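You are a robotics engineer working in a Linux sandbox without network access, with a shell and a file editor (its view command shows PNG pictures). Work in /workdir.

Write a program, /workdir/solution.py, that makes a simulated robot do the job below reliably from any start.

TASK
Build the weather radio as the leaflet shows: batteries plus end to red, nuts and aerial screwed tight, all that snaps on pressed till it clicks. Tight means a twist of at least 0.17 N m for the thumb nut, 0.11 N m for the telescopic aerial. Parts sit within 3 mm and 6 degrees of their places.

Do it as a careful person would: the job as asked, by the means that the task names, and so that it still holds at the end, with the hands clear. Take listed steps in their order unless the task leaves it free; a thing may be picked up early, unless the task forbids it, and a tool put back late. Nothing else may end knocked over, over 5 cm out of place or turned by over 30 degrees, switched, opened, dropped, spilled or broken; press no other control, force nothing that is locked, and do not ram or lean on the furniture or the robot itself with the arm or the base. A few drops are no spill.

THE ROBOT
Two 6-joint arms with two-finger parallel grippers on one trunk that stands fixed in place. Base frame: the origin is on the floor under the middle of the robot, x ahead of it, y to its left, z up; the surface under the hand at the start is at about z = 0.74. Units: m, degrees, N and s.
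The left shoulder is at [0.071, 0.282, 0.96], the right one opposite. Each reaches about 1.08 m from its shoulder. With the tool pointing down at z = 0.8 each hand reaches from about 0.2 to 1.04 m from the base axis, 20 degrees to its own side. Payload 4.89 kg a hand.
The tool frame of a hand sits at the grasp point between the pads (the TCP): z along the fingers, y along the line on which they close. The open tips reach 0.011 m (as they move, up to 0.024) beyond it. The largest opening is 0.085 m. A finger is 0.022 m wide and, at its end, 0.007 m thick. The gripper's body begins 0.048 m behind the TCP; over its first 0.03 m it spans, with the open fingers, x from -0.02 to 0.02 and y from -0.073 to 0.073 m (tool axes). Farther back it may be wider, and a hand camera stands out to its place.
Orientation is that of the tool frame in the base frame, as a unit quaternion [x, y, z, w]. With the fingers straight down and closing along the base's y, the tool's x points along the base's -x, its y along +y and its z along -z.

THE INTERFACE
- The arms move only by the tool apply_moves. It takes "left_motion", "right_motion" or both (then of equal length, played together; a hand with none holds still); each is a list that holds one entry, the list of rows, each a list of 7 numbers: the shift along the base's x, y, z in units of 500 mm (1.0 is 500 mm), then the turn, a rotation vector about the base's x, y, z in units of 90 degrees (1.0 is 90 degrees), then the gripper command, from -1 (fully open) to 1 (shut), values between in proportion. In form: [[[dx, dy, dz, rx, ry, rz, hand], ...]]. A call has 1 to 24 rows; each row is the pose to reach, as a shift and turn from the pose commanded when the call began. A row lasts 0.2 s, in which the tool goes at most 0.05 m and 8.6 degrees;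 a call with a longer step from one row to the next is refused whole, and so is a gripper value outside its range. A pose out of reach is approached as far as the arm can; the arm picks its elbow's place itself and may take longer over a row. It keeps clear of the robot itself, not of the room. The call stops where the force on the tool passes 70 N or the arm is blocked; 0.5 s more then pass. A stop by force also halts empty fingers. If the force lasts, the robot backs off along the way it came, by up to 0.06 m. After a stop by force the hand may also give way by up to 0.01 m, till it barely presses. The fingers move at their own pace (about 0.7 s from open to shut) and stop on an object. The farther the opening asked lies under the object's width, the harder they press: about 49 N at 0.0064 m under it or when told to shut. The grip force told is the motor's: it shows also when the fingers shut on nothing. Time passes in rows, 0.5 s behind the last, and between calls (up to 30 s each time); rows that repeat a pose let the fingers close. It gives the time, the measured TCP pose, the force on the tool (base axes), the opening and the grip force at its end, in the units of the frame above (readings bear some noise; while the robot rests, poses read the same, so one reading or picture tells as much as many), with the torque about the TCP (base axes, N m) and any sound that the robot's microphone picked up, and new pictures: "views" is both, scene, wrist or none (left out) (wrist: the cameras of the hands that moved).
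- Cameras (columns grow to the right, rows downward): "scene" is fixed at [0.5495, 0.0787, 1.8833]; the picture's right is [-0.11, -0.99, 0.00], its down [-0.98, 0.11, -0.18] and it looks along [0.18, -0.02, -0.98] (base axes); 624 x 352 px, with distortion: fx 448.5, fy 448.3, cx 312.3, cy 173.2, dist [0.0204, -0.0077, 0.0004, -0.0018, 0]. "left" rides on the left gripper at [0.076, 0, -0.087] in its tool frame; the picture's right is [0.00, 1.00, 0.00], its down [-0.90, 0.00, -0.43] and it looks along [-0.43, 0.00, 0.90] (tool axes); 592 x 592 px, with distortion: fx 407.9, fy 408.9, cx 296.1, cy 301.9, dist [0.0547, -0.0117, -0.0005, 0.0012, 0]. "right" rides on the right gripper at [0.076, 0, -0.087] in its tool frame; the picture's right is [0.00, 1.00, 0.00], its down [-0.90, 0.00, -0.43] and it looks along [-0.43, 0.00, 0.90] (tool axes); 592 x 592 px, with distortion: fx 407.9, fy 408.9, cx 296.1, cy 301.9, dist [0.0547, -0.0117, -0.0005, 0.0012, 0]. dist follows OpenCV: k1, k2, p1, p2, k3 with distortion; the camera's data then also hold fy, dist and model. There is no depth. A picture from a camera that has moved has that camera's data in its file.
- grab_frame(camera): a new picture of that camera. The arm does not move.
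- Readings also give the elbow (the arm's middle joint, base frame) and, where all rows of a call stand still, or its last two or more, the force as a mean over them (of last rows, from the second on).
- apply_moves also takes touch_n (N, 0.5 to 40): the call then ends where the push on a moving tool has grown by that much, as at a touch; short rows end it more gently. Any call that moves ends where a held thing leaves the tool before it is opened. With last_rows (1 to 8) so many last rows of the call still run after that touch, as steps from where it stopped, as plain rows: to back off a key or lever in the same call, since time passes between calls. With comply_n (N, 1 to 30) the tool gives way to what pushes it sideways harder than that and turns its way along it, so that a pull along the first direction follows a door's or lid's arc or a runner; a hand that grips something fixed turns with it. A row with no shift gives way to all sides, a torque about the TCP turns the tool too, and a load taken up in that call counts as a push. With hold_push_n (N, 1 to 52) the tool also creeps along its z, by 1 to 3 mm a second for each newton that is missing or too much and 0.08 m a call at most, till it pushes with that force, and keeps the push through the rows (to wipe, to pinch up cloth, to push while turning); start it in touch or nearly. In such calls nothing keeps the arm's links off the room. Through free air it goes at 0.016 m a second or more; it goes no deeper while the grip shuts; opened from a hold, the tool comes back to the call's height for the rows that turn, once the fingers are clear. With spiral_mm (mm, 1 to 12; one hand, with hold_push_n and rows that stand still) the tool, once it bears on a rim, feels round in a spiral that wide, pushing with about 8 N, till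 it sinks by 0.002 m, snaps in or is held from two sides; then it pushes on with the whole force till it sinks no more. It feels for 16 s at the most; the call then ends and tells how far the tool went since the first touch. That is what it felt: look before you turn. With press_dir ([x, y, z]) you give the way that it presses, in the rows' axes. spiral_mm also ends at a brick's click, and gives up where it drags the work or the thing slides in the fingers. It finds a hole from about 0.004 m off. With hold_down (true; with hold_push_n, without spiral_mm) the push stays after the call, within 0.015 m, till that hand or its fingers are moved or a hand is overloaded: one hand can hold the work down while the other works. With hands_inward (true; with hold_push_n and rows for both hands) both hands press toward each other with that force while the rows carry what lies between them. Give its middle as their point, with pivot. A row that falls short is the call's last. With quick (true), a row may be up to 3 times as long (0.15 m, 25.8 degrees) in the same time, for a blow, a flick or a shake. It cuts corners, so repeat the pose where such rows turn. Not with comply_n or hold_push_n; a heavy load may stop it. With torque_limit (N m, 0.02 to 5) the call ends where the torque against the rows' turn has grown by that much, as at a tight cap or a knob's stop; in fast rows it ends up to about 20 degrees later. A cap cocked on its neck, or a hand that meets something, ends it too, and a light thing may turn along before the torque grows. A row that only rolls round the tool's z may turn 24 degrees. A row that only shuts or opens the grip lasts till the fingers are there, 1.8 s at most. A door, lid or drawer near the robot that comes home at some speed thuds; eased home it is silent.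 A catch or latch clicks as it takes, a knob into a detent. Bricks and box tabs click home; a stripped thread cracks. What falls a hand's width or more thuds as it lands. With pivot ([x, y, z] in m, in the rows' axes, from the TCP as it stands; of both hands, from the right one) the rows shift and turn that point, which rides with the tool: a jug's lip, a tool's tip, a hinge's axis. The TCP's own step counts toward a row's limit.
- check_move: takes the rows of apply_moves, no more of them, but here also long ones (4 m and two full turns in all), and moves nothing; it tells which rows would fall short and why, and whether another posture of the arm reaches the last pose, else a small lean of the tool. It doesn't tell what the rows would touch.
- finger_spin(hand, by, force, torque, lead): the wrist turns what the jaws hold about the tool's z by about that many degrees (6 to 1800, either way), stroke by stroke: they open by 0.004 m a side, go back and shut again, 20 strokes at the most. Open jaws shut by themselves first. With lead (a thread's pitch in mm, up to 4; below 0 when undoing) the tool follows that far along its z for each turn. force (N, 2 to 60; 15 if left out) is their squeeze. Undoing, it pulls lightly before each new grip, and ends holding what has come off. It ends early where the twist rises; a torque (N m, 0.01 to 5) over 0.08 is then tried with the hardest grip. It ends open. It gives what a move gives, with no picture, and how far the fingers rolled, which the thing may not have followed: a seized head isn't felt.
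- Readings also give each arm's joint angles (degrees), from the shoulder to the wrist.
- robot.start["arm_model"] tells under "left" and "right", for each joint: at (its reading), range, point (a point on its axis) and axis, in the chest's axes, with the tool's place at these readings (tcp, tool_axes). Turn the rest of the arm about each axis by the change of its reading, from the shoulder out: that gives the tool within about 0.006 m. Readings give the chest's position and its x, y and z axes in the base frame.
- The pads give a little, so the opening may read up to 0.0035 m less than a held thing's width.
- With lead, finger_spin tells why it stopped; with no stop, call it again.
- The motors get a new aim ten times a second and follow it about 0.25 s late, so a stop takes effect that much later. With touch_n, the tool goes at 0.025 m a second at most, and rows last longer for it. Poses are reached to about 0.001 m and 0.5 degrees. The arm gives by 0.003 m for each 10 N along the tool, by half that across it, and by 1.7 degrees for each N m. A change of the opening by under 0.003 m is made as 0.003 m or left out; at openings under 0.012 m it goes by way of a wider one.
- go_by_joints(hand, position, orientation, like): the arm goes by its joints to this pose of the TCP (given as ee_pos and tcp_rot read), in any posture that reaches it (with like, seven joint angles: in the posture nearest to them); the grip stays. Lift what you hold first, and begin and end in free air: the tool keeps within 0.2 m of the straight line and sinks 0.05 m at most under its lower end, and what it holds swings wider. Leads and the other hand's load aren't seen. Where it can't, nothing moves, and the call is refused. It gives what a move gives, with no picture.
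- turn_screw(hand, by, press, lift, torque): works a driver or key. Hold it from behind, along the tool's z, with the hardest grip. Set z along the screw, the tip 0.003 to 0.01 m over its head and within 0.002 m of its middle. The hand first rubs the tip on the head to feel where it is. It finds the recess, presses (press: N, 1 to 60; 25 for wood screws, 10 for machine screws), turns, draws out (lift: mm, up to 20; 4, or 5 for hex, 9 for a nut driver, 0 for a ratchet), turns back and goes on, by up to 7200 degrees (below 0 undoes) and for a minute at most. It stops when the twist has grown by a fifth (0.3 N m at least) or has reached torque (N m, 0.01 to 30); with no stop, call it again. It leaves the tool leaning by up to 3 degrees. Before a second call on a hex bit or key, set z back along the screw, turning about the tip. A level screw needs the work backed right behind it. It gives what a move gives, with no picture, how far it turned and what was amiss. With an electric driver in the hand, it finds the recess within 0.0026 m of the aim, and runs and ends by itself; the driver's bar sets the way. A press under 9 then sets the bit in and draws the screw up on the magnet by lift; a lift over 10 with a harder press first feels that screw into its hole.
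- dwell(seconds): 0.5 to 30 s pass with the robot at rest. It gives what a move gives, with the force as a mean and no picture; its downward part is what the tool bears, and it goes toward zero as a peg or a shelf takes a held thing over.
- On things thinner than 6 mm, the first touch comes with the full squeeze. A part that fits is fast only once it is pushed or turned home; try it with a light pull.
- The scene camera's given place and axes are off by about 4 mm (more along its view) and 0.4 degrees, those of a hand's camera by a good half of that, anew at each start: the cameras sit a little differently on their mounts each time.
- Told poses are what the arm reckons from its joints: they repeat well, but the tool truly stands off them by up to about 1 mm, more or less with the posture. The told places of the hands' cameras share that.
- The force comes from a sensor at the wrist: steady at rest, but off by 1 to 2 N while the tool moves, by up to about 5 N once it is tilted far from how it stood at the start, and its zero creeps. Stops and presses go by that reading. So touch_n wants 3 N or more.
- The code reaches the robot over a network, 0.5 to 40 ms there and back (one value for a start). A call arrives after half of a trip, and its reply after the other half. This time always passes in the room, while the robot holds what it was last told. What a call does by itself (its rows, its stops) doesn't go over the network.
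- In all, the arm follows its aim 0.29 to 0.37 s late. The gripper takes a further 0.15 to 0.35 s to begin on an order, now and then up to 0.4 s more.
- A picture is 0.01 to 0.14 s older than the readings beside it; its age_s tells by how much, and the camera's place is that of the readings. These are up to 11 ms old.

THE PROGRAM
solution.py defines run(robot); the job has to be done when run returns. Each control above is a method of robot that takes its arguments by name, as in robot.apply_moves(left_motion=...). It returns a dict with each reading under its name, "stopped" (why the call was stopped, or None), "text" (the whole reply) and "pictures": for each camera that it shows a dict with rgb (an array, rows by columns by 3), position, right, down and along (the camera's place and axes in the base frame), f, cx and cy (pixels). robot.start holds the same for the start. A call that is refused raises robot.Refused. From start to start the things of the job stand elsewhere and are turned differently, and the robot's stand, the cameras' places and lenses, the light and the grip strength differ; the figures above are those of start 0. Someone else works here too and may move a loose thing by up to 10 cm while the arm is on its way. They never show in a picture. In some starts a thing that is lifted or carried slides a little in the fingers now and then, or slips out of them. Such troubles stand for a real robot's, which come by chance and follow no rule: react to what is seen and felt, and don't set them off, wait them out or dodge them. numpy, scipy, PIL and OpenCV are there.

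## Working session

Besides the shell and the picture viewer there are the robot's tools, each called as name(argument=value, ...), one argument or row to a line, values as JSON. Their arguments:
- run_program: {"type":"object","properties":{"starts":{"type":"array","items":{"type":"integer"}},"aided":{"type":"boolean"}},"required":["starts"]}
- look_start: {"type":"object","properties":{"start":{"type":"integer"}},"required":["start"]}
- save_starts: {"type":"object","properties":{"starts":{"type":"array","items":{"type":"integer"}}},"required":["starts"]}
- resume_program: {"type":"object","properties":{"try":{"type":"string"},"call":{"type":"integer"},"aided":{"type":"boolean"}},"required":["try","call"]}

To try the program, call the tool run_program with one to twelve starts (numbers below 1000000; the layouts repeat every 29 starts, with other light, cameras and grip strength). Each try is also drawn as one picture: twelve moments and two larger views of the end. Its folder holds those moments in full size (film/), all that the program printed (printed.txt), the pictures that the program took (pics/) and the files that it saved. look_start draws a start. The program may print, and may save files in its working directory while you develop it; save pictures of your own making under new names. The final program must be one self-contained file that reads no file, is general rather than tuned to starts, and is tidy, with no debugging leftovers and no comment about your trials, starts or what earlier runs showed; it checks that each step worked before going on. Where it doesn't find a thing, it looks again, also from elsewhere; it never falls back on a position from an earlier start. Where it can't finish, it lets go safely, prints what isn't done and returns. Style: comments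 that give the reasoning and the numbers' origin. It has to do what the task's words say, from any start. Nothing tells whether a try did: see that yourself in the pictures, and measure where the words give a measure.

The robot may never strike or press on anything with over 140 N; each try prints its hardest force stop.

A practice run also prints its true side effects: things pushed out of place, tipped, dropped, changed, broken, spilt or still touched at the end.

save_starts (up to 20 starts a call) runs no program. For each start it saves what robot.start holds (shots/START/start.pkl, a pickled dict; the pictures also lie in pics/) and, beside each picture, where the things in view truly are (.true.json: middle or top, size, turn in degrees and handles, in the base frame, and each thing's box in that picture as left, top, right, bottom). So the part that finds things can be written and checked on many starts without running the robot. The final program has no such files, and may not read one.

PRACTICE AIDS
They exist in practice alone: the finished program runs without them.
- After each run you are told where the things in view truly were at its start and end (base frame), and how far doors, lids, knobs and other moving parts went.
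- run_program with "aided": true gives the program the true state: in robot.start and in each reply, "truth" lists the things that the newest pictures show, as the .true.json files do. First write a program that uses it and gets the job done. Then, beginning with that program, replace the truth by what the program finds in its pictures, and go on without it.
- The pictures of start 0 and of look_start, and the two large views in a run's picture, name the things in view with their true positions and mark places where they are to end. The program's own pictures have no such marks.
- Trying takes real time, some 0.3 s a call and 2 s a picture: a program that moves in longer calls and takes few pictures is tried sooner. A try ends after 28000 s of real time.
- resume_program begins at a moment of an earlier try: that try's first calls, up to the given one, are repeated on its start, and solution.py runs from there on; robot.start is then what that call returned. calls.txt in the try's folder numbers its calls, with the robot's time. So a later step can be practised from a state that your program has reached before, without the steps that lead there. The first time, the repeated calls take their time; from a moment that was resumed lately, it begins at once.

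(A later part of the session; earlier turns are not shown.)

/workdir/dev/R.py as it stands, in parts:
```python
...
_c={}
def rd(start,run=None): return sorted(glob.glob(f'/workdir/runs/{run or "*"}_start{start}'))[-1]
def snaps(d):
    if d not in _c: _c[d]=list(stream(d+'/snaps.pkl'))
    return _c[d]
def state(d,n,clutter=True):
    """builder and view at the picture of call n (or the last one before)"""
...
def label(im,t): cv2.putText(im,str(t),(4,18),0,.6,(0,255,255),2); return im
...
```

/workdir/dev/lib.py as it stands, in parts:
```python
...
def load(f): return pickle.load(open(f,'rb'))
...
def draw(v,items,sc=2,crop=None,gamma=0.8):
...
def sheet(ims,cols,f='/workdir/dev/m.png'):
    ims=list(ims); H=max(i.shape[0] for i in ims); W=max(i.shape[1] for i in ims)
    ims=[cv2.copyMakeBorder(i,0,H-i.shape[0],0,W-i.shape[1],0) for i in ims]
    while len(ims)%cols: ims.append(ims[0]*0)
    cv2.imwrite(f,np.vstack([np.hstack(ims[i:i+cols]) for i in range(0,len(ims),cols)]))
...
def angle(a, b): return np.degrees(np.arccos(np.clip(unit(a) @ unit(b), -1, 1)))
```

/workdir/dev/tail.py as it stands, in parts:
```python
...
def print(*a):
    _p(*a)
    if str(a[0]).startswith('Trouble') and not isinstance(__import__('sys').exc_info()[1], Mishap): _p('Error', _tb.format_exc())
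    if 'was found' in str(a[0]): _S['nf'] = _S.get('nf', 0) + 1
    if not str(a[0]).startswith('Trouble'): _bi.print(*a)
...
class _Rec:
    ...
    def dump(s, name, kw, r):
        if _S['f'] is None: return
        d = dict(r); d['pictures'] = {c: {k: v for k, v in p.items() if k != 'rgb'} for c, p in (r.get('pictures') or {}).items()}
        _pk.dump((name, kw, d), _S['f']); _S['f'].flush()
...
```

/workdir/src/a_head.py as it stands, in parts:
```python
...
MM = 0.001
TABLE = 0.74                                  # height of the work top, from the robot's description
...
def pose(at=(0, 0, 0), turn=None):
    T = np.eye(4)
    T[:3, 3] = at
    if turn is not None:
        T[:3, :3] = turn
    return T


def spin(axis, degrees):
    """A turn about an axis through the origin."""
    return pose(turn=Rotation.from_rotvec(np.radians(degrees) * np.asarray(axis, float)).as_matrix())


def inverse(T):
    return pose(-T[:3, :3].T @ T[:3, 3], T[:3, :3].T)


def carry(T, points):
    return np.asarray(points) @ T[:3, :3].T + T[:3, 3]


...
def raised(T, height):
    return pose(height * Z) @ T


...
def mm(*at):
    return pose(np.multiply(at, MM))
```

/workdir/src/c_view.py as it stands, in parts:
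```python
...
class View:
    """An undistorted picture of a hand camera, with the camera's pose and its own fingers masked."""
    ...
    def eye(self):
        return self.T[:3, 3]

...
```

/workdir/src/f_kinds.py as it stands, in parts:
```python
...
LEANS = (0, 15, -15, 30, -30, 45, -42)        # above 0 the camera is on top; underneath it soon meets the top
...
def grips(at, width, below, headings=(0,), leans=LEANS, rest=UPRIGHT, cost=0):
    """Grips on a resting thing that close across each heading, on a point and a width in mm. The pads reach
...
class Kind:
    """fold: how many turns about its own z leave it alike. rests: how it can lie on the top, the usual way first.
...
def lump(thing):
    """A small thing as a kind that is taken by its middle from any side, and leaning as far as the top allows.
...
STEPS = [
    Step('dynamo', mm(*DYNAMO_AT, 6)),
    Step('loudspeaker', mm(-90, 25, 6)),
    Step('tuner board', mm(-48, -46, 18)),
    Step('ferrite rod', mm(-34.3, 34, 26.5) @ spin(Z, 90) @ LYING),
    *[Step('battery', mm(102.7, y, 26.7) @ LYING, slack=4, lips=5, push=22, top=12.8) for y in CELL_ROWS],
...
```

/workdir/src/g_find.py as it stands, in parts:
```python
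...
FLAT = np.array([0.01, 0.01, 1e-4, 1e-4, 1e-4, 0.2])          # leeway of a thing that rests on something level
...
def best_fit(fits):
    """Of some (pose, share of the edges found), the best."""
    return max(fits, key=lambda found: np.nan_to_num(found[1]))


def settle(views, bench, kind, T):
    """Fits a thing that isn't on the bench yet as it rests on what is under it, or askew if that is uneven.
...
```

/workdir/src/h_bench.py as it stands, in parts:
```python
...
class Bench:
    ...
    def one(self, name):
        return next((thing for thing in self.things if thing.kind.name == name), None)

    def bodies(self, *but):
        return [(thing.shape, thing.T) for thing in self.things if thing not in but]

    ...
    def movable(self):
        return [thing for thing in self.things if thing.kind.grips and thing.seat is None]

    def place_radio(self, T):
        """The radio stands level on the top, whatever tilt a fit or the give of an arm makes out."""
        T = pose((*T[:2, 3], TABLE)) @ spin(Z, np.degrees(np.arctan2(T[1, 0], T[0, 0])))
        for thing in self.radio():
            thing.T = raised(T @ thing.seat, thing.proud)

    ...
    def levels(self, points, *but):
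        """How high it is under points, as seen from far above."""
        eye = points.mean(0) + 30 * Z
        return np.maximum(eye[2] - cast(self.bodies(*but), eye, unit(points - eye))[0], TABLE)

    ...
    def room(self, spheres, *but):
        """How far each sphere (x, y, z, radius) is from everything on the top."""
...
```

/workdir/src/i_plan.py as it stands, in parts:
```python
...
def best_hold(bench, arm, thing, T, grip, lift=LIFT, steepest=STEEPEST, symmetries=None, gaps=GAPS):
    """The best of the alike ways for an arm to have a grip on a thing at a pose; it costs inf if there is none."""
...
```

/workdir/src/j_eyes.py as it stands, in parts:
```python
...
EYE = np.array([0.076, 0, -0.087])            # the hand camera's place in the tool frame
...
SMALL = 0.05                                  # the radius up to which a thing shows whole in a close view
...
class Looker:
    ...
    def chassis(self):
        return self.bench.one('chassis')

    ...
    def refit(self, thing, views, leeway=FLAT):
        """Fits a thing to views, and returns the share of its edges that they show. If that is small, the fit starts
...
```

```bash
cd /workdir; cat dev/R.py; cat src/d_parts.py; cat runs/042_start5010/pics/792_left.json; ls shots | head -5; sed -n 1,75p src/a_head.py | head -40
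```

```text
# offline access to a run's snapshots
from lib import *
from PIL import Image
def stream(f):
    with open(f,'rb') as h:
        while True:
            try: yield pickle.load(h)
            except EOFError: return
class FR: pass
_c={}
def rd(start,run=None): return sorted(glob.glob(f'/workdir/runs/{run or "*"}_start{start}'))[-1]
def snaps(d):
    if d not in _c: _c[d]=list(stream(d+'/snaps.pkl'))
    return _c[d]
def state(d,n,clutter=True):
    """builder and view at the picture of call n (or the last one before)"""
    S=snaps(d); i=max(k for k,s in enumerate(S) if s['n']<=n); s=S[i]
    r=FR(); r.start=next(stream(d+'/log.pkl'))[2] if os.path.exists(d+'/log.pkl') else load(f"/workdir/shots/{int(d.split('start')[-1])%29}/start.pkl"); B=Builder(r); b=B.bench
    b.low,b.high=s['low'],s['high']
    if b.low is None: s2=next(x for x in S if x['low'] is not None); b.low,b.high=s2['low'],s2['high']
    c=[x['clutter'] for x in S[:i+1] if 'clutter' in x][-1]
    b.foreign,b.on_top=c[1],c[2]; b.safe=b.on_top
    if clutter: b.clutter=ndimage.distance_transform_edt(np.unpackbits(c[0])[:b.clutter.size].reshape(b.clutter.shape)==0)*b.grid.cell; b.carved=True
    for name,T,seat,lost,fallen in s['things']:
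        t=Thing(KINDS[name],T); t.seat,t.lost,t.fallen=seat,lost,fallen; b.things.append(t)
        if seat is not None and name!='chassis': t.seat=min((st.seat for st in STEPS),key=lambda x:np.abs(x-seat).sum())
    if s['solids'] is not None and len(s['solids'])!=len(CHASSIS.solids):
        B.chassis.shape=CHASSIS.joined(PANEL,STEPS[7].seat[:3,3])
        if not b.one('lid'): B.chassis.shape=B.chassis.shape.joined(LID,STEPS[8].seat[:3,3])
    for a,x in zip(B.arms,s['arms']):
        a.__dict__.update(x); a.load=None if x['load'] is None else b.things[x['load']]
        if a.top_colour is None: a.top_colour=next(y['arms'][a.side=='right']['top_colour'] for y in S if y['arms'][a.side=='right']['top_colour'] is not None)
    B.truth=s['truth']
    return B,(viewof(d,s,B) if glob.glob(d+'/pics/*.png') else None)
def picfile(d,s):
    S=snaps(d); fs=sorted((f for f in glob.glob(d+'/pics/*.png') if not os.path.basename(f).startswith('000')),key=lambda f:int(os.path.basename(f).split('_')[0]))
    fs=fs[-len(S):]; f=fs[[x['n'] for x in S].index(s['n'])]; assert s['side'] in f; return f
def viewof(d,s,B):
    if isinstance(s,int): s=[x for x in snaps(d) if x['n']<=s][-1]
    a=B.arms[s['side']=='right']; keep=a.T,a.opening; x=s['arms'][s['side']=='right']; a.T,a.opening=x['T'],x['opening']
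    v=View(dict(s['pic'],rgb=np.array(Image.open(picfile(d,s)).convert('RGB'))),a,B.bench); a.T,a.opening=keep; return v
def label(im,t): cv2.putText(im,str(t),(4,18),0,.6,(0,255,255),2); return im
if __name__=='__main__':
    # python R.py start:n[:name,...] ... -> sheet of pictures with the outlines of the named things
    ims=[]
    for spec in sys.argv[1:]:
        st,n,*names=spec.split(':'); d=rd(st); B,v=state(d,int(n),False)
        items=[(t.shape,t.T,B.bench.bodies(t)) for t in B.bench.things if names and any(t.kind.name.startswith(x) for x in names[0].split(','))]
        ims.append(label(draw(v,items,1 if len(sys.argv)>3 else 1.6),spec))
    sheet(ims,min(3,len(ims)))


# ---------------------------------------------------------------------------------------------
# The kit, as measured on close-up pictures. The chassis' x points to its battery bay.
# ---------------------------------------------------------------------------------------------

NUT_STUDS, AERIAL_STUD, LAMP = [(-122, -11), (45, -13)], (-122, 62), (45, -58)
SHAFTS, DYNAMO_AT, CELL_ROWS = [(-95, -46), (-52, -46), (-2, -46)], (20, 36), (-43.2, 0, 43.2)

CHASSIS = Shape(
    box(0, 0, 0, 2, 200, 100, 'black'), box(0, 0, 2, 6, 279, 159, 'orange'), box(64, 0, 6, 41.3, 4, 154, 'orange'),
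    *[box(0, s * 78.5, 2, 41.3, 280, 3, 'orange') for s in (-1, 1)],
    *[box(s * 138.5, 0, 2, 41.3, 3, 160, 'orange') for s in (-1, 1)],
    disc(-90, 25, 6, 20, 20, 'black', 16), disc(*LAMP, 6, 42, 9, 'black', 5),
    *[disc(*at, 6, 42, 7, 'black') for at in NUT_STUDS + [AERIAL_STUD]],
    *[disc(*at, 42, 57, 3, 'steel') for at in NUT_STUDS + [AERIAL_STUD]],
    *[disc(x, -46, 6, 18, 8, 'black') for x in (-74, -28)], *[disc(x, -46, 18, 27, 2, 'steel') for x in (-74, -28)],
    *[box(x, -46, 6, 18, 6, 36, 'black') for x in (-106, 10)],
    *[box(20, 36 + s * 22.75, 6, 12, 49, 3.5, 'black') for s in (-1, 1)],
    *[box(20 + s * 22.75, 36, 6, 12, 3.5, 49, 'black') for s in (-1, 1)],
    *[box(-34.3, y, 6, 21.5, 17, 6, 'black') for y in (8, 60)],
    *[box(-34.3 + s * 7.1, y, 21.5, 30, 2.5, 6, 'black') for y in (8, 60) for s in (-1, 1)],
    *[box(-34.3, y, 6, 29, 9.5, 2.5, 'black') for y in (-1.5, 69.7)],
    *[solid for y in CELL_ROWS for solid in (
        box(102, y, 6, 13.7, 40, 32, 'black'), box(130, y, 6, 34.4, 4, 17.5, 'red'),
        box(73.7, y, 6, 34.4, 4, 17.5, 'black'),
        *[box(102 + a * 17, y + b * 15, 13.7, 25.5, 5.5, 2.5, 'black') for a in (-1, 1) for b in (-1, 1)])],
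    spacing=2)
PANEL = Shape(
    box(-38.5, 0, 0, 4, 203, 160, 'cream'), box(-38, 22, 17.5, 28, 11.7, 76.5, 'black'),
    *[box(-38, y, 4, 17.5, 10.3, 9.5, 'black') for y in (-11.5, 55.5)],
    disc(*LAMP, 4, 9.5, 11.5, 'black', 8.5), disc(*LAMP, 4, 4.1, 8.5, 'hole'),
    *[disc(*at, 4, 4.1, 3.4, 'hole') for at in NUT_STUDS], disc(*AERIAL_STUD, 4, 4.1, 4.3, 'hole'),
    *[disc(*at, 4, 4.1, 5.1, 'hole') for at in SHAFTS + [DYNAMO_AT]],
    disc(-90, 25, 4, 4.1, 26, 'hole'), spacing=2)
BOARD = Shape(
    box(0, 0, 0, 4, 128, 42, 'green'), box(46, 0, 4, 21, 28, 28, 'steel'), box(-25, -14.5, 4, 6, 18, 7, 'black'),
    *[box(x, 0, 4, 21, 18, 18, 'steel') for x in (-47, -4)], *[disc(x, 0, 21, 41, 2.8, 'brass') for x in (-47, -4, 46)],
    *[disc(x, y, 4, 13.7, 3.3, colour)
      for x, y, colour in ((-30, 14, 'blue'), (-20, 14, 'blue'), (25, 14, 'copper'), (16, -14, 'black'))])
SPEAKER = Shape(disc(0, 0, 0, 15, 15, 'black'), disc(0, 0, 15, 22, 19, 'steel'), disc(0, 0, 22, 32.6, 27, 'steel'),
                disc(0, 0, 32.6, 32.8, 24.3, 'black'))
DYNAMO = Shape(box(0, 0, 0, 19.5, 39.8, 39.8, 'blue'), disc(0, 0, 19.5, 30.5, 17, 'steel'),
               disc(0, 0, 30.5, 53, 2.8, 'steel'))
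ROD = Shape(disc(0, 0, -32.8, 32.8, 5, 'black'), disc(0, 0, -15.3, 15.3, 7.7, 'copper'))
BATTERY = Shape(disc(0, 0, -25, -24, 12.5, 'chrome'), disc(0, 0, -24, 11.6, 12.8, 'purple'),
                disc(0, 0, 11.6, 22.2, 12.8, 'white'), disc(0, 0, 22.2, 22.6, 10, 'chrome'),
                disc(0, 0, 22.6, 25, 2.8, 'chrome'))
LID = Shape(box(0, 0, 5, 9, 75, 160, 'orange'), box(0, 0, 9, 24, 10, 50, 'orange'),
            *[box(s * 33, 0, 0, 5, 3, 150, 'orange') for s in (-1, 1)])
NUT = Shape(disc(0, 0, 0, 9, 11.5, 'brass'), disc(0, 0, 9, 15.7, 12.4, 'brass'))
SMALL_KNOB = Shape(disc(0, 0, 0, 9, 10.4, 'black'), disc(0, 0, 9, 16.8, 10.9, 'black'))
TUNING_KNOB = Shape(disc(0, 0, 0, 9, 16.1, 'teal'), disc(0, 0, 9, 16.8, 16.9, 'teal'))
CRANK = Shape(disc(0, 0, 0, 15.7, 10.9, 'black'), disc(0, 0, 15.7, 17, 9.6, 'black'),
              box(17.7, 0, 0, 5.5, 29.5, 11.5, 'black'), disc(27.5, 0, 5.5, 26.4, 5.8, 'yellow'))
BULB = Shape(disc(0, 0, 0, 11.6, 4.6, 'chrome'), disc(0, 0, 11.6, 29.3, 6.8, 'glass'),
             disc(0, 0, 29.3, 31, 5.2, 'glass'), disc(0, 0, 31, 32.7, 3.4, 'glass'), spacing=1)
CAP = Shape(disc(0, 0, 0, 22.5, 14.8, 'red'), disc(0, 0, 22.5, 26, 11, 'red'))
AERIAL = Shape(disc(0, 0, 0, 30, 8.8, 'black'), disc(0, 0, 30, 112, 3.5, 'top'), disc(0, 0, 112, 126.5, 2.6, 'top'),
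               disc(0, 0, 126.5, 133.5, 4.3, 'steel'))

STAND = Shape(box(0, 0, 0, 8, 150, 50, 'wood'), disc(19, 0, 8, 20, 9, 'wood', 5.5), disc(19, 0, 8, 8.1, 5.5, 'hole'),
              *[box(x, 0, 8, 24, 6, 20, 'wood') for x in (-65, -13)], spacing=2)
TRAY = Shape(box(0, 0, 0, 4, 152, 75, 'grey'),
             *[box(s * x, 0, 4, 8, 3, 40, 'grey') for x in (10, 41.5, 61.5) for s in (-1, 1)], spacing=2)
{"position": [0.7513, 0.3082, 1.0651], "right": [0.7962, 0.605, -0.0059], "down": [0.5482, -0.7173, 0.4299], "along": [0.2559, -0.3455, -0.9029], "f": 407.9, "cx": 296.1, "cy": 301.9, "fy": 408.9, "dist": [0.0547, -0.0117, -0.0005, 0.0012, 0], "model": "radial", "age_s": 0.119}0
1
10
11
12
"""Builds the weather radio of the leaflet with two arms and their hand cameras.

Every part is modelled as a few coloured boxes and cylinders. A survey finds the parts by their colours, and the
models' edges are fitted to the pictures to get their poses. Then, in the leaflet's order, each part is looked at
again, gripped (and regripped if no one grip brings it into its seat), felt into place, and pressed till it clicks
or screwed till it is tight. A check that fails raises a Mishap: the hands are freed, what has slipped or been moved
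is sought anew, and the step is tried again.
"""
import collections
import functools
import itertools
import re

import cv2
import numpy as np
from scipy import ndimage
from scipy.sparse import csgraph
from scipy.spatial.transform import Rotation

MM = 0.001
TABLE = 0.74                                  # height of the work top, from the robot's description
X, Y, Z = np.eye(3)


# ---------------------------------------------------------------------------------------------
# Poses: 4 x 4 matrices, metres
# ---------------------------------------------------------------------------------------------

def pose(at=(0, 0, 0), turn=None):
    T = np.eye(4)
    T[:3, 3] = at
    if turn is not None:
        T[:3, :3] = turn
    return T


def spin(axis, degrees):
    """A turn about an axis through the origin."""
    return pose(turn=Rotation.from_rotvec(np.radians(degrees) * np.asarray(axis, float)).as_matrix())
```

```bash
cd /workdir; grep -n "^def \|^class \|    def " src/b_shape.py src/c_view.py src/g_find.py; sed -n '/^class View/,/def project/p' src/c_view.py; sed -n '/^def settle/,$p' src/g_find.py; nproc
```

```text
src/b_shape.py:27:def box(x, y, z0, z1, length, width, colour):
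src/b_shape.py:31:def disc(x, y, z0, z1, radius, colour, bore=0):
src/b_shape.py:35:class Shape:
src/b_shape.py:36:    def __init__(self, *solids, spacing=1.5):
src/b_shape.py:49:    def joined(self, other, shift):
src/b_shape.py:53:    def _steps(self, half):
src/b_shape.py:57:    def _sample_edges(self):
src/b_shape.py:72:    def edges(self, eye):
src/b_shape.py:84:    def cast(self, eye, rays):
src/b_shape.py:111:    def block(self):
src/b_shape.py:117:    def wire(self):
src/b_shape.py:122:    def distance(self, points):
src/c_view.py:11:def tones(rgb):
src/c_view.py:15:class View:
src/c_view.py:18:    def __init__(self, picture, arm, bench):
src/c_view.py:33:    def painted(self, bodies):
src/c_view.py:43:    def patches(self):
src/c_view.py:55:    def ground(self):
src/c_view.py:61:    def plain(self):
src/c_view.py:76:    def on_top(self):
src/c_view.py:81:    def bare(self):
src/c_view.py:85:    def tone(self):
src/c_view.py:92:    def likeness(self, tint):
src/c_view.py:97:    def explained(self, bodies):
src/c_view.py:104:    def flattened(self, image, grid, z):
src/c_view.py:111:    def eye(self):
src/c_view.py:114:    def project(self, points):
src/c_view.py:118:    def rays(self, pixels):
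src/c_view.py:121:    def on_level(self, pixels, z):
src/c_view.py:125:    def shows(self, pixels):
src/c_view.py:131:    def sample(self, pixels):
src/c_view.py:137:def cast(bodies, eye, rays):
src/c_view.py:148:class Outline:
src/c_view.py:151:    def __init__(self, view, shape, T, others=(), most=500):
src/c_view.py:168:    def match(self, T, reach):
src/c_view.py:192:    def slopes(self, T, about):
src/c_view.py:202:def robust(offset, weight, reach):
src/c_view.py:207:def fit(views, shape, T, leeway, others=(), reaches=(12, 8, 5, 3, 3), most=500, axes=np.eye(3)):
src/c_view.py:229:def calibrate(views, arms, shape, T):
src/g_find.py:7:class Grid:
src/g_find.py:10:    def __init__(self, low, high, cell):
src/g_find.py:14:    def points(self, z):
src/g_find.py:18:    def index(self, points):
src/g_find.py:23:def stencils(shape, rest, cell):
src/g_find.py:39:def guesses(views, explained, kind, rest, low, high, level, allowed):
src/g_find.py:76:def best_fit(fits):
src/g_find.py:81:def settle(views, bench, kind, T):
src/g_find.py:94:def fit_tipped(views, bench, thing):
src/g_find.py:105:def find(views, bench, kind, low, high, rests, levels, fallen=False):
src/g_find.py:121:def neighbours(bodies, shape, T, within=0.04):
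src/g_find.py:128:def top_bounds(views):
class View:
    """An undistorted picture of a hand camera, with the camera's pose and its own fingers masked."""

    def __init__(self, picture, arm, bench):
        self.arm, self.bench = arm, bench
        self.K = np.array([[picture['f'], 0, picture['cx']], [0, picture['fy'], picture['cy']], [0, 0, 1]])
        rows, columns = picture['rgb'].shape[:2]
        u, v = cv2.initUndistortRectifyMap(self.K, np.asarray(picture['dist'], float), None, self.K,
                                           (columns, rows), cv2.CV_32F)
        rgb = cv2.remap(np.float32(picture['rgb']), u, v, cv2.INTER_LINEAR, borderMode=cv2.BORDER_REPLICATE)
        self.rgb = cv2.GaussianBlur(rgb, (0, 0), 0.7)
        axes = Rotation.from_matrix(np.c_[picture['right'], picture['down'], picture['along']])
        self.told = pose(picture['position'], axes.as_matrix())
        self.T = self.told @ arm.mount_error
        self.hidden = (u < 0) | (v < 0) | (u > columns - 1) | (v > rows - 1)
        fingers = np.uint8(self.painted([(finger_shape(arm.opening), arm.T)]) != TINT['top'])
        self.hidden |= cv2.dilate(fingers, np.ones((7, 7), np.uint8)) > 0

    def painted(self, bodies):
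        """A rough picture of the bodies on the top, as colour numbers; higher solids cover lower ones."""
        picture = np.full(self.rgb.shape[:2], TINT['top'], np.uint8)
        solids = [solid for shape, T in bodies for solid in zip(carry(T, shape.corners), shape.tint)]
        for corners, tint in sorted(solids, key=lambda solid: solid[0][:, 2].max()):
            outline = np.int32(np.round(np.clip(self.project(corners), -9999, 9999)))
            cv2.fillConvexPoly(picture, cv2.convexHull(outline), int(tint))
        return picture

    def patches(self):
        """The smooth patches as (mask of every second pixel, colour), the widest first. Shadows are soft and
        change the tone by some 0.005 a pixel, while the faintest rim of a thing makes 0.03."""
        soft = tones(cv2.GaussianBlur(self.rgb, (0, 0), 1))
        slope = sum((cv2.Sobel(soft, cv2.CV_32F, *way) ** 2).sum(2) for way in ((0, 1), (1, 0))) ** 0.5 / 8
        smooth = cv2.morphologyEx(np.uint8((slope < 0.015) & ~self.hidden), cv2.MORPH_OPEN, np.ones((5, 5), np.uint8))
        _, labels, stats, _ = cv2.connectedComponentsWithStats(smooth, connectivity=4)
        area = stats[1:, cv2.CC_STAT_AREA]
        masks = [labels[::2, ::2] == 1 + i for i in np.argsort(-area)[:max(1, (area > 0.025 * labels.size).sum())]]
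        return [(mask, np.median(self.rgb[::2, ::2][mask], 0)) for mask in masks if mask.any()]

    def ground(self):
        """The x and y at which every second pixel meets the level of the top."""
        rows, columns = 2 * np.indices(self.hidden[::2, ::2].shape)
        return self.on_level(np.dstack([columns, rows]), TABLE).T[:2].reshape(2, *rows.shape)

    def plain(self):
        """Every second pixel that looks like the bare top: wide smooth patches of its hue, lit or shaded.
        The grey side of the leaflet's stand is bluer by 0.1 or more. Lamps of two colours can make that much too,
        so the widest patch may differ more if it lies amid the kit, and the others may be like that one."""
        plain, usual = np.zeros_like(self.hidden[::2, ::2]), [self.arm.top_colour]
        for rank, (mask, colour) in enumerate(self.patches):
            leading = rank == 0 and 0.6 < np.median(self.ground[0][mask]) < 1.0
            offs = np.log((colour + 8) / np.add(usual, 8)) @ TONE.T / (2.5 if leading else 1)
            if any(-0.6 < bright < (0.08 if rank else 0.25) and abs(red) < 0.08 and -0.08 < yellow < 0.14
                   for bright, red, yellow in offs):
                plain |= mask
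                usual += [colour] * int(leading)
        return plain

    @property
    def on_top(self):
        """Every second pixel that looks at the top rather than past its edges."""
        return (self.ground[0] > self.bench.low[0] + 0.005) & (self.ground[1] < self.bench.high[1] - 0.005)

    @property
    def bare(self):
        return self.plain & self.on_top

    def tone(self):
        """The tone of every second pixel; the bare top close by tells the light best."""
        tone = tones(self.rgb)[::2, ::2] - tones(self.arm.top_colour[None, None])
        bare = np.float32(self.bare[..., None])
        light = cv2.blur(cv2.blur(np.dstack([tone * bare, bare]), (35, 35)), (35, 35))
        return tone - light[..., :3] / (light[..., 3:] + 0.01)

    def likeness(self, tint):
        """How well every second pixel goes with a colour (or a picture of them), from 0 to 1."""
        off = (self.tone - TONES[tint]) / SPREADS[tint]
        return 1 / (1 + (np.einsum('ijk,ijk->ij', off, off) / 4) ** 2)

    def explained(self, bodies):
        """How far the bodies and the bare top account for every second pixel, from 0 to 1."""
        tint = self.painted(bodies)[::2, ::2]
        bare = cv2.dilate(np.uint8(self.bare), np.ones((5, 5), np.uint8)) > 0
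        known = tint != TINT['top']
        return np.where(known | self.on_top, self.likeness(tint) * np.where(bare | known, 1, np.float32(0.15)), 0.8)

    def flattened(self, image, grid, z):
        """An image of every second pixel as it falls on a grid at a height; 0 where the view is hidden."""
        plane = self.K @ self.T[:3, :3].T @ np.c_[grid.cell * X, grid.cell * Y, np.r_[grid.origin, z] - self.eye]
        return cv2.warpPerspective(np.float32(image * ~self.hidden[::2, ::2]), plane * [[1], [1], [2]], grid.size,
                                   flags=cv2.INTER_LINEAR | cv2.WARP_INVERSE_MAP)

    @property
    def eye(self):
        return self.T[:3, 3]

    def project(self, points):
def settle(views, bench, kind, T):
    """Fits a thing that isn't on the bench yet as it rests on what is under it, or askew if that is uneven.
    More freedom always fits a little better, and must make up for that."""
    shape, reaches = kind.shape, (int(7 + 90 * kind.shape.radius), 8, 5, 3)
    T = raised(T, bench.support(shape, T) - carry(T, shape.corners)[..., 2].min())
    near = neighbours(bench.bodies(), shape, T)
    fits = [fit(views, shape, T, FLAT, near, reaches, 200)]
    if bench.uneven(Thing(kind, fits[0][0])):
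        T, share = fit(views, shape, raised(T, 0.003), ASKEW, near, reaches, 200)
        fits.append((T, 0.92 * share))
    return best_fit(fits)


def fit_tipped(views, bench, thing):
    """Fits a thing that may lean on a rim or a rib, beginning tipped to every side, and again from the best fit."""
    near, tip = neighbours(bench.bodies(thing), thing.shape, thing.T), min(0.3, 0.01 / thing.shape.radius)
    T, share = fit(views, thing.shape, thing.T, ASKEW, near, most=200)
    for _ in range(2):
        starts = [twisted(T, np.r_[0, 0, 0, carry(spin(Z, heading), tip * X)], carry(T, thing.shape.middle))
                  for heading in range(0, 360, 60)]
        T, share = best_fit([(T, share)] + [fit(views, thing.shape, start, ASKEW, near, most=200) for start in starts])
    return T, share


def find(views, bench, kind, low, high, rests, levels, fallen=False):
    """The likeliest thing of a kind besides those known, and its merit (0 to 1). What has fallen may lie anywhere."""
    allowed = bench.allowed(*bench.things * fallen)
    explained = [view.explained(bench.bodies()) for view in views]
    found = [guess for rest in rests for level in levels
             for guess in guesses(views, explained, kind, rest, low, high, level, allowed)
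             if abs(bench.support(kind.shape, guess[1]) - level) < 0.018]
    best = (0.0, None)
    for merit, T in sorted(found, key=lambda guess: -guess[0])[:14 * len(rests)]:
        if merit > best[0]:
            T, share = settle(views, bench, kind, T)
            if merit * share > best[0] and not bench.taken(carry(T, kind.shape.middle)):
                best = (merit * share, Thing(kind, T))
    return best


def neighbours(bodies, shape, T, within=0.04):
    """The bodies close enough to a shape to hide part of it or to show behind it."""
    middle = carry(T, shape.middle)[None]
    return [(other, at) for other, at in bodies
            if other.distance(carry(inverse(at), middle))[0] < shape.radius + within]


def top_bounds(views):
    """The corners of the part of the work top that holds the kit: its front and left edge as seen, and behind and
    to the right as far as the views go. The floor can look like the top, so of each view only those patches count
    that reach well into the middle."""
    grid = Grid((0.4, -0.7), (1.2, 0.75), 0.004)
    x, y, _ = np.moveaxis(grid.points(TABLE), 2, 0)
    plains = [ndimage.binary_erosion(view.flattened(view.plain, grid, TABLE) > 0.9) for view in views]
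    top = np.any([ndimage.binary_propagation(plain & (x > 0.7) & (y < 0.3), mask=plain) for plain in plains], 0)
    front = np.percentile(top.argmax(1)[top.sum(1) > 20], 15) - 2
    left = len(top) + 1 - np.percentile(top[::-1].argmax(0)[top.sum(0) > 20], 15)
    return grid.origin + (front * grid.cell, 0), np.array([1.2, grid.origin[1] + left * grid.cell])
2
```

```bash
cd /workdir/dev; cat lib.py; python -c "print(5010%29)"; ls ../runs | grep -E "^04[01]" | awk -F'start' '{print $0, $2%29}' | tr '\n' ';'; ls ../runs/042_start5010/pics/*.png | tail -6
```

```text
import glob,pickle,os,time,sys
for _f in sorted(glob.glob('/workdir/src/[a-z]_*.py')): exec(compile(open(_f).read(),_f,'exec'))
def load(f): return pickle.load(open(f,'rb'))
def rundir(l): return glob.glob(f'/workdir/runs/01[678]_start{l+29}')[0]
class FakeArm:
    def __init__(s,side): s.side=side; s.mount_error=np.eye(4); s.top_colour=None
def mkview(f,arm,b=None):
    p=load(f); arm.T,arm.opening=p['T'],p['opening']; return View(p,arm,b)
def survey_views(l):
    arms=[FakeArm('left'),FakeArm('right')]; V=[];Cv=[]; b=Bench()
    for a in arms:
        vs=[mkview(f'{rundir(l)}/{a.side}_s{k}.pkl',a,b) for k in range(4)]; a.top_colour=np.median([v.patches[0][1] for v in vs],0); V+=vs
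        Cv+=[mkview(f'{rundir(l)}/{a.side}_c{k}.pkl',a,b) for k in range(3)]
    b.measure(V)
    return arms,V,Cv
def draw(v,items,sc=2,crop=None,gamma=0.8):
    im=cv2.resize((255*(np.clip(v.rgb,0,255)/255)**gamma).astype(np.uint8)[:,:,::-1],None,fx=sc,fy=sc,interpolation=cv2.INTER_CUBIC)
    allp=[]
    for it in items:
        shape,T=it[:2]; o=Outline(v,shape,T,it[2] if len(it)>2 else (),3000); px=v.project(carry(T,o.points)); off,w=o.match(T,3); allp.append(px)
        for p,a,b in zip(px,off,w):
            cv2.circle(im,tuple(np.round((p+0.5)*sc-0.5).astype(int)),1 if sc>1.5 else 0,(0,255,0) if b>0 and abs(a)<1.5 else (255,0,255),-1)
    if crop:
        c=np.vstack(allp); c=((c.min(0)+c.max(0))/2*sc).astype(int) if len(c) else np.array([300,300])*sc
        c=np.int32(c); im=cv2.copyMakeBorder(im,crop,crop,crop,crop,0)[c[1]:c[1]+2*crop,c[0]:c[0]+2*crop]
    return np.ascontiguousarray(im)
def sheet(ims,cols,f='/workdir/dev/m.png'):
    ims=list(ims); H=max(i.shape[0] for i in ims); W=max(i.shape[1] for i in ims)
    ims=[cv2.copyMakeBorder(i,0,H-i.shape[0],0,W-i.shape[1],0) for i in ims]
    while len(ims)%cols: ims.append(ims[0]*0)
    cv2.imwrite(f,np.vstack([np.hstack(ims[i:i+cols]) for i in range(0,len(ims),cols)]))
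def yaw(T): return np.degrees(np.arctan2(T[1,0],T[0,0]))
TRUE={'chassis':'radio chassis','panel':'radio panel','lid':'battery lid','battery':'radio battery','aerial':'telescopic aerial','crank':'winding crank','bulb':'alert lamp','cap':'lamp dome','stand':'parts rest','tray':'battery rest'}

def angle(a, b): return np.degrees(np.arccos(np.clip(unit(a) @ unit(b), -1, 1)))
22
040_start238 6;040_start239 7;040_start240 8;040_start241 9;040_start242 10;040_start243 11;040_start244 12;040_start245 13;040_start246 14;040_start247 15;040_start248 16;040_start249 17;041_start249 17;041_start250 18;041_start251 19;041_start252 20;041_start254 22;041_start255 23;041_start257 25;041_start261 0;041_start267 6;041_start275 14;../runs/042_start5010/pics/782_left.png
../runs/042_start5010/pics/784_left.png
../runs/042_start5010/pics/786_left.png
../runs/042_start5010/pics/788_left.png
../runs/042_start5010/pics/790_left.png
../runs/042_start5010/pics/792_left.png
```

```bash
cd /workdir/dev; grep -n "STEP 1[5-7]" ../runs/041_start254/dev.txt | head; cat > u1.py <<'E'
from R import *
import json
def case5010():
    d=rd(254,'041')
    n=int([l for l in open(d+'/dev.txt') if 'STEP 15' in l][0].split(']')[0][1:])
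    B,_=state(d,n+3); b=B.bench; a=B.arms[0]
    views=[]
    for k in (786,788,790,792):
        p=json.load(open(f'/workdir/runs/042_start5010/pics/{k}_left.json')); p['rgb']=np.array(Image.open(f'/workdir/runs/042_start5010/pics/{k}_left.png').convert('RGB'))
        cam=pose(p['position'],Rotation.from_matrix(np.c_[p['right'],p['down'],p['along']]).as_matrix())
        mount=pose(EYE,Rotation.from_matrix(np.c_[[0,1,0],[-.9,0,-.43],[-.43,0,.9]]).as_matrix())
        keep=a.T,a.opening; a.T,a.opening=cam@inverse(mount),.085; a.mount_error=np.eye(4)
        views.append(View(p,a,b)); a.T,a.opening=keep
    b.place_radio(pose((.822,.123,TABLE))@spin(Z,-88))
    print('chassis',B.refit(B.chassis,views,FLAT),B.chassis.T[:3,3]); b.place_radio(B.chassis.T)
    t=b.one('bulb'); b.things.remove(t)
    fits=[settle(views,b,t.kind,pose((.819,.178,.79))@spin(Z,h)@t.kind.rests[0]) for h in range(0,360,30)]
    t.T,s=best_fit(fits); b.things.append(t); t.fallen=True
    print('bulb',s,np.round(inverse(B.chassis.T)@t.T,3))
    return B,t,views
if __name__=='__main__':
    B,t,views=case5010(); b=B.bench
    sheet([draw(v,[(t.shape,t.T,b.bodies(t))],4,crop=220) for v in views],4)
    for name,kind in (('proper',t.kind),('lump',lump(t))):
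        keep=t.kind; t.kind=kind; t0=time.time()
        hs=[best_hold(b,a,t,t.T,g) for a in B.arms for g in kind.grips]
        ok=sorted([h for h in hs if h.cost<np.inf],key=lambda h:h.cost)
        print(name,len(hs),len(ok),time.time()-t0,[(h.arm.side,round(h.cost,1),round(h.grip.width*1000),round(angle(h.tool[:3,2],-Z))) for h in ok[:6]])
        t.kind=keep
E
python u1.py
```

```text
388:[574] STEP 15 bulb cpu 72 t 1290
405:[604] STEP 16 cap cpu 75 t 1342
428:[633] STEP 17 aerial cpu 76 t 1384
chassis 0.5866352263386813 [0.82455699 0.12308071 0.7399495 ]
bulb 0.5857095805746688 [[ 0.    -0.956 -0.292 -0.05 ]
 [-0.    -0.292  0.956 -0.02 ]
 [-1.    -0.    -0.     0.053]
 [ 0.     0.     0.     1.   ]]
proper 66 2 1.0792510509490967 [('left', np.float64(1.7), 34, 0), ('left', np.float64(1.7), 34, 0)]
lump 180 0 0.4200601577758789 []
```

View /workdir/dev/m.png

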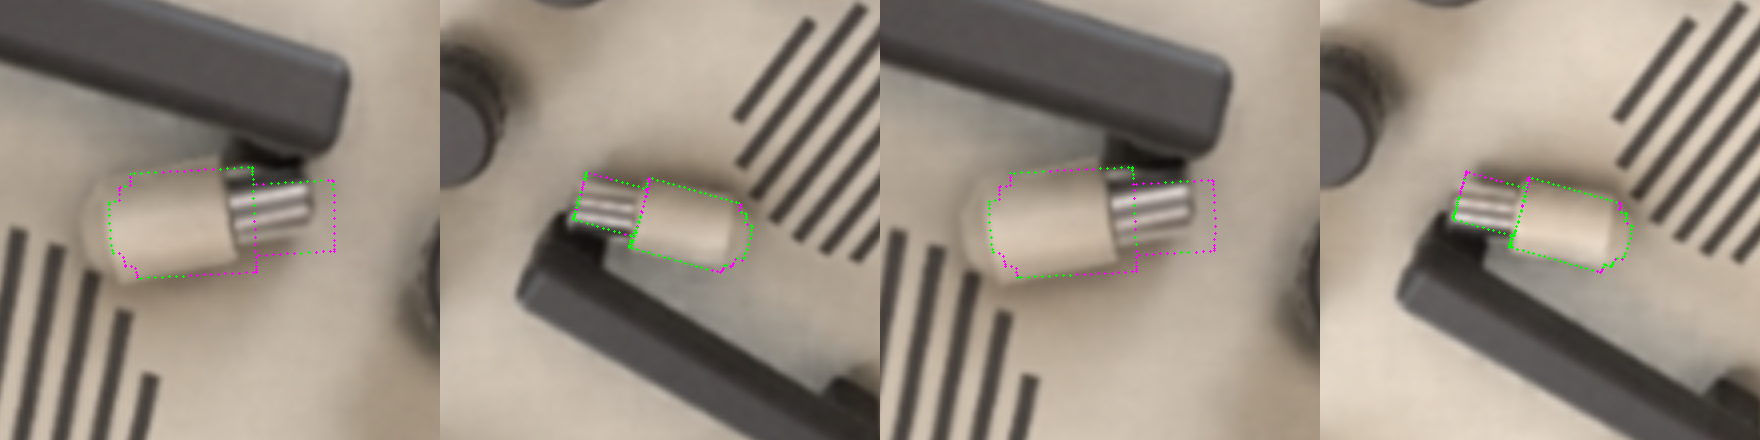

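```bash
cd /workdir/dev; cat > u2.py <<'E'
# how often has a fallen part no hold?  parts are slid from a random free place till they touch something
from R import *
import random
def lump2(thing):
    shape, rest, ways = thing.shape, pose(turn=thing.T[:3, :3]), []
    for heading, end in itertools.product(range(0, 360, 10), (0, -1, 1)):
        turned = spin(Z, -heading) @ rest
        x, y, z = carry(turned, shape.wire - shape.middle).T / MM
        aside = end * (max(0, (end * x).max() - np.ptp(y) / 2) + 8)
        y = y[np.abs(x - aside) <= max(11, np.abs(x - aside).min())]      # what comes between the pads
        at = shape.middle / MM + aside * turned[0, :3] + (y.min() + y.max()) / 2 * turned[1, :3]
        ways += [(np.ptp(carry(turned, shape.wire)[:, 1]), g) for g in grips(at, min(np.ptp(y), 80), min(4, -z.min() - 2), (heading,), LEANS + (52, -48), rest, abs(end))]
    widest = min(0.07, 1.5 * min(w for w, grip in ways))
    ways = [grip._replace(play=0.45 * grip.width) for w, grip in ways if w < widest]
    return Kind(thing.kind.name, shape, ways, rests=[rest])
def has(B,t,kind):
    keep=t.kind; t.kind=kind
    try: return any(best_hold(B.bench,a,t,t.T,g).cost<np.inf for g in kind.grips for a in B.arms)
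    finally: t.kind=keep
def sample(B,t,rng):
    b=B.bench; C=B.chassis.T
    def clear(T):
        p=carry(T,t.shape.wire); p=p[p[:,2]>p[:,2].min()+.002]
        return b.room(np.c_[p,np.zeros(len(p))],t).min()>0.0002
    for _ in range(500):
        rest=rng.choice(t.kind.rests if t.kind.name not in('bulb','battery','aerial') else [r for r in t.kind.rests if abs(r[2,2])<.1])
        T=C@mm(rng.uniform(-170,170),rng.uniform(-110,110),0)@spin(Z,rng.uniform(0,360))@rest
        lv=b.levels(carry(T,t.shape.middle)[None],t)[0]
        if lv>TABLE+.048: continue
        T=raised(T,lv-TABLE)
        if not clear(T): continue
        if rng.random()<.6:
            d=spin(Z,rng.uniform(0,360))[:3,0]*MM
            for _ in range(40):
                N=pose(d)@T
                if not clear(N) or abs(b.levels(carry(N,t.shape.middle)[None],t)[0]-lv)>.002: break
                T=N
        return T
if __name__=='__main__':
    rng=random.Random(int(sys.argv[1])); out=[]
    for step in map(int,sys.argv[2].split(',')):
        cnt=np.zeros(4,int)
        for st in (254,250,257,261):
            d=rd(st,'041'); n=int([l for l in open(d+'/dev.txt') if f'STEP {step} ' in l][0].split(']')[0][1:])
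            B,_=state(d,n+3); kind=STEPS[step].kind; t=[x for x in B.bench.movable() if x.kind is kind][0]
            for _ in range(int(sys.argv[3])):
                t.T=sample(B,t,rng)
                k=0 if has(B,t,kind) else 1 if t.shape.radius<SMALL and has(B,t,lump(t)) else 2 if has(B,t,lump2(t)) else 3
                cnt[k]+=1
                if k>=2: out.append((st,n+3,step,t.T,k))
                if k==3: print('   none',st,kind.name,np.round(carry(inverse(B.chassis.T),t.middle)*1000),np.round((inverse(B.chassis.T)@t.T)[:3,2],2),flush=True)
        print(step,kind.name,'proper/lump/offset/none',cnt,flush=True)
    pickle.dump(out,open(f'u2_{sys.argv[1]}.pkl','wb'))
E
export OMP_NUM_THREADS=1; (timeout 560 python u2.py 1 15,9,12,16,14 25 > u2a.txt 2>&1 &) ; timeout 560 python u2.py 2 3,5,11,17,0,1 20 > u2b.txt 2>&1; sleep 5; cat u2a.txt u2b.txt
```

```text
   none 254 bulb [-31. -33.  53.] [ 0.57 -0.82  0.  ]
   none 250 bulb [-30. -37.  53.] [-0.47  0.88  0.  ]
   none 250 bulb [-39.  97.   7.] [ 0.97 -0.25  0.  ]
   none 257 bulb [ 27. -88.   7.] [ 0.99 -0.17  0.  ]
   none 257 bulb [-51.   9.  53.] [-0.53  0.85  0.  ]
   none 257 bulb [162. -48.   7.] [ 0.51 -0.86  0.  ]
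   none 257 bulb [-17. -27.  53.] [0.95 0.31 0.  ]
   none 257 bulb [150. -48.   7.] [-0.21  0.98  0.  ]
   none 261 bulb [107.  94.   7.] [ 0.88 -0.47  0.  ]
   none 261 bulb [118.   3.  53.] [ 0.35 -0.94  0.  ]
   none 261 bulb [-12. -88.   7.] [-0.98 -0.2   0.  ]
15 bulb proper/lump/offset/none [79  4  6 11]
   none 254 thumb nut [152. -21.  12.] [ 0.93 -0.37  0.  ]
   none 254 thumb nut [54. 93.  8.] [-0. -0. -1.]
   none 250 thumb nut [-6. 94. 12.] [0.61 0.79 0.  ]
   none 257 thumb nut [153. -42.   8.] [0. 0. 1.]
   none 257 thumb nut [153. -63.   8.] [0. 0. 1.]
9 thumb nut proper/lump/offset/none [92  0  3  5]
   none 254 ferrite rod [-115.   52.   14.] [-0.22 -0.98  0.  ]
   none 254 ferrite rod [-11. -65.  30.] [ 0.98 -0.21  0.  ]
   none 250 ferrite rod [115.  -8.  21.] [-0.85  0.53  0.  ]
   none 250 ferrite rod [109.   5.  21.] [-0.42 -0.91  0.  ]
   none 250 ferrite rod [119. -36.  21.] [0.9  0.43 0.  ]
   none 261 ferrite rod [-65.  58.  14.] [ 0.01 -1.    0.  ]
   none 261 ferrite rod [-42.  19.  14.] [0.16 0.99 0.  ]
3 ferrite rod proper/lump/offset/none [68  0  5  7]
   none 254 battery [108.  28.  27.] [0.2  0.98 0.  ]
   none 250 battery [115.  36.  27.] [-0.33  0.94  0.  ]
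   none 250 battery [ 33. 100.  13.] [-0.89 -0.45  0.  ]
   none 261 battery [-122.   55.   19.] [1.   0.05 0.  ]
   none 261 battery [ 26. -20.  19.] [-0.26  0.97  0.  ]
5 battery proper/lump/offset/none [73  0  2  5]
11 tuning knob proper/lump/offset/none [77  0  3  0]
   none 254 aerial [61. 95.  9.] [ 0.99 -0.15  0.  ]
   none 257 aerial [ -6. -25.  55.] [0.67 0.75 0.  ]
   none 261 aerial [39. 18. 55.] [-0.97 -0.24  0.  ]
17 aerial proper/lump/offset/none [71  0  6  3]
0 dynamo proper/lump/offset/none [57 21  2  0]
1 loudspeaker proper/lump/offset/none [73  7  0  0]
```

```bash
cd /workdir/dev; cat u2a.txt | grep proper; cat > u3.py <<'E'
from R import *
for d in sorted(glob.glob('/workdir/runs/04[01]_start*')+glob.glob('/workdir/runs/03[6-9]_start*')):
    if not os.path.exists(d+'/snaps.pkl'): continue
    S=snaps(d); out=[]
    for s in S:
        tr=s['truth'] or []
        c=[x for x in tr if x['name']=='winding crank']; h=[x for x in tr if x['name']=='radio chassis']
        me=[t for t in s['things'] if t[0]=='crank']
        if c and h and me and me[0][2] is not None: out.append(round((c[0]['yaw']-h[0]['yaw']+180)%360-180,1))
    ins=[l.strip()[:75] for l in open(d+'/dev.txt') if 'inspect crank' in l]
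    if out: print(d[-12:],out[:3],out[-1],ins[-1:])
    _c.clear()
E
python u3.py
```

```text
15 bulb proper/lump/offset/none [79  4  6 11]
9 thumb nut proper/lump/offset/none [92  0  3  5]
12 small knob proper/lump/offset/none [99  0  1  0]Traceback (most recent call last):
  File "/workdir/dev/u3.py", line 12, in <module>
    _c.clear()
    ^^
NameError: name '_c' is not defined. Did you mean: 'c'?
```

```bash
cd /workdir/dev; sed -i 's/    _c.clear()/    sys.modules["R"]._c.clear()/' u3.py; python u3.py
```

```text
039_start229 [1.0, 1.0, 1.0] 1.0 ['[654]   inspect crank share 0.91 [0.2 -0.3 -0.0][-0.5 -1.0 0.5]  TRUE-me [1']
039_start233 [1.0, 1.0, 1.0] 1.0 ['[539]   inspect crank share 0.93 [-0.5 -0.0 -0.2][-0.2 -0.6 0.7]  TRUE-me [']
039_start237 [0.0, 0.0, 0.0] 0.0 ['[483]   inspect crank share 0.92 [-0.3 0.3 -0.1][0.2 -0.2 0.4]  TRUE-me [1.']
040_start242 [1.0, 1.0, 1.0] 1.0 ['[489]   inspect crank share 0.88 [-0.2 -0.5 -0.0][-0.4 -0.4 1.3]']
040_start244 [-1.0, -1.0, -1.0] -1.0 ['[471]   inspect crank share 0.89 [-0.2 -0.1 -0.1][-0.1 -0.3 -0.7]  TRUE-me ']
040_start245 [-1.0, -1.0, -1.0] -1.0 ['[527]   inspect crank share 0.90 [0.2 -0.3 -0.3][0.0 0.2 -1.5]  TRUE-me [-0']
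040_start246 [1.0] 1.0 ['[583]   inspect crank share 0.93 [0.8 0.3 -0.3][-2.3 -0.2 0.3]']
040_start247 [1.0, 1.0, 1.0] 1.0 ['[480]   inspect crank share 0.93 [-0.2 0.0 -0.3][-0.6 -1.2 0.4]  TRUE-me [-']
041_start252 [-1.0, -1.0, -1.0] -1.0 ['[459]   inspect crank share 0.91 [0.3 0.2 -0.3][-0.2 -0.3 -1.4]']
```

```bash
cd /workdir/dev; cat > u4.py <<'E'
from R import *
import json
st=sys.argv[1]; d=f'/workdir/runs/042_start{st}'
fs=sorted(glob.glob(d+'/pics/*.png'),key=lambda f:int(os.path.basename(f).split('_')[0]))
a,b=int(sys.argv[2]),int(sys.argv[3])
sheet([label(cv2.resize(cv2.imread(f),(296,296),interpolation=cv2.INTER_AREA),os.path.basename(f)[:-4]) for f in fs[-a:len(fs)-b]],6)
E
python u4.py 5011 52 22
```

```text
(no output)
```

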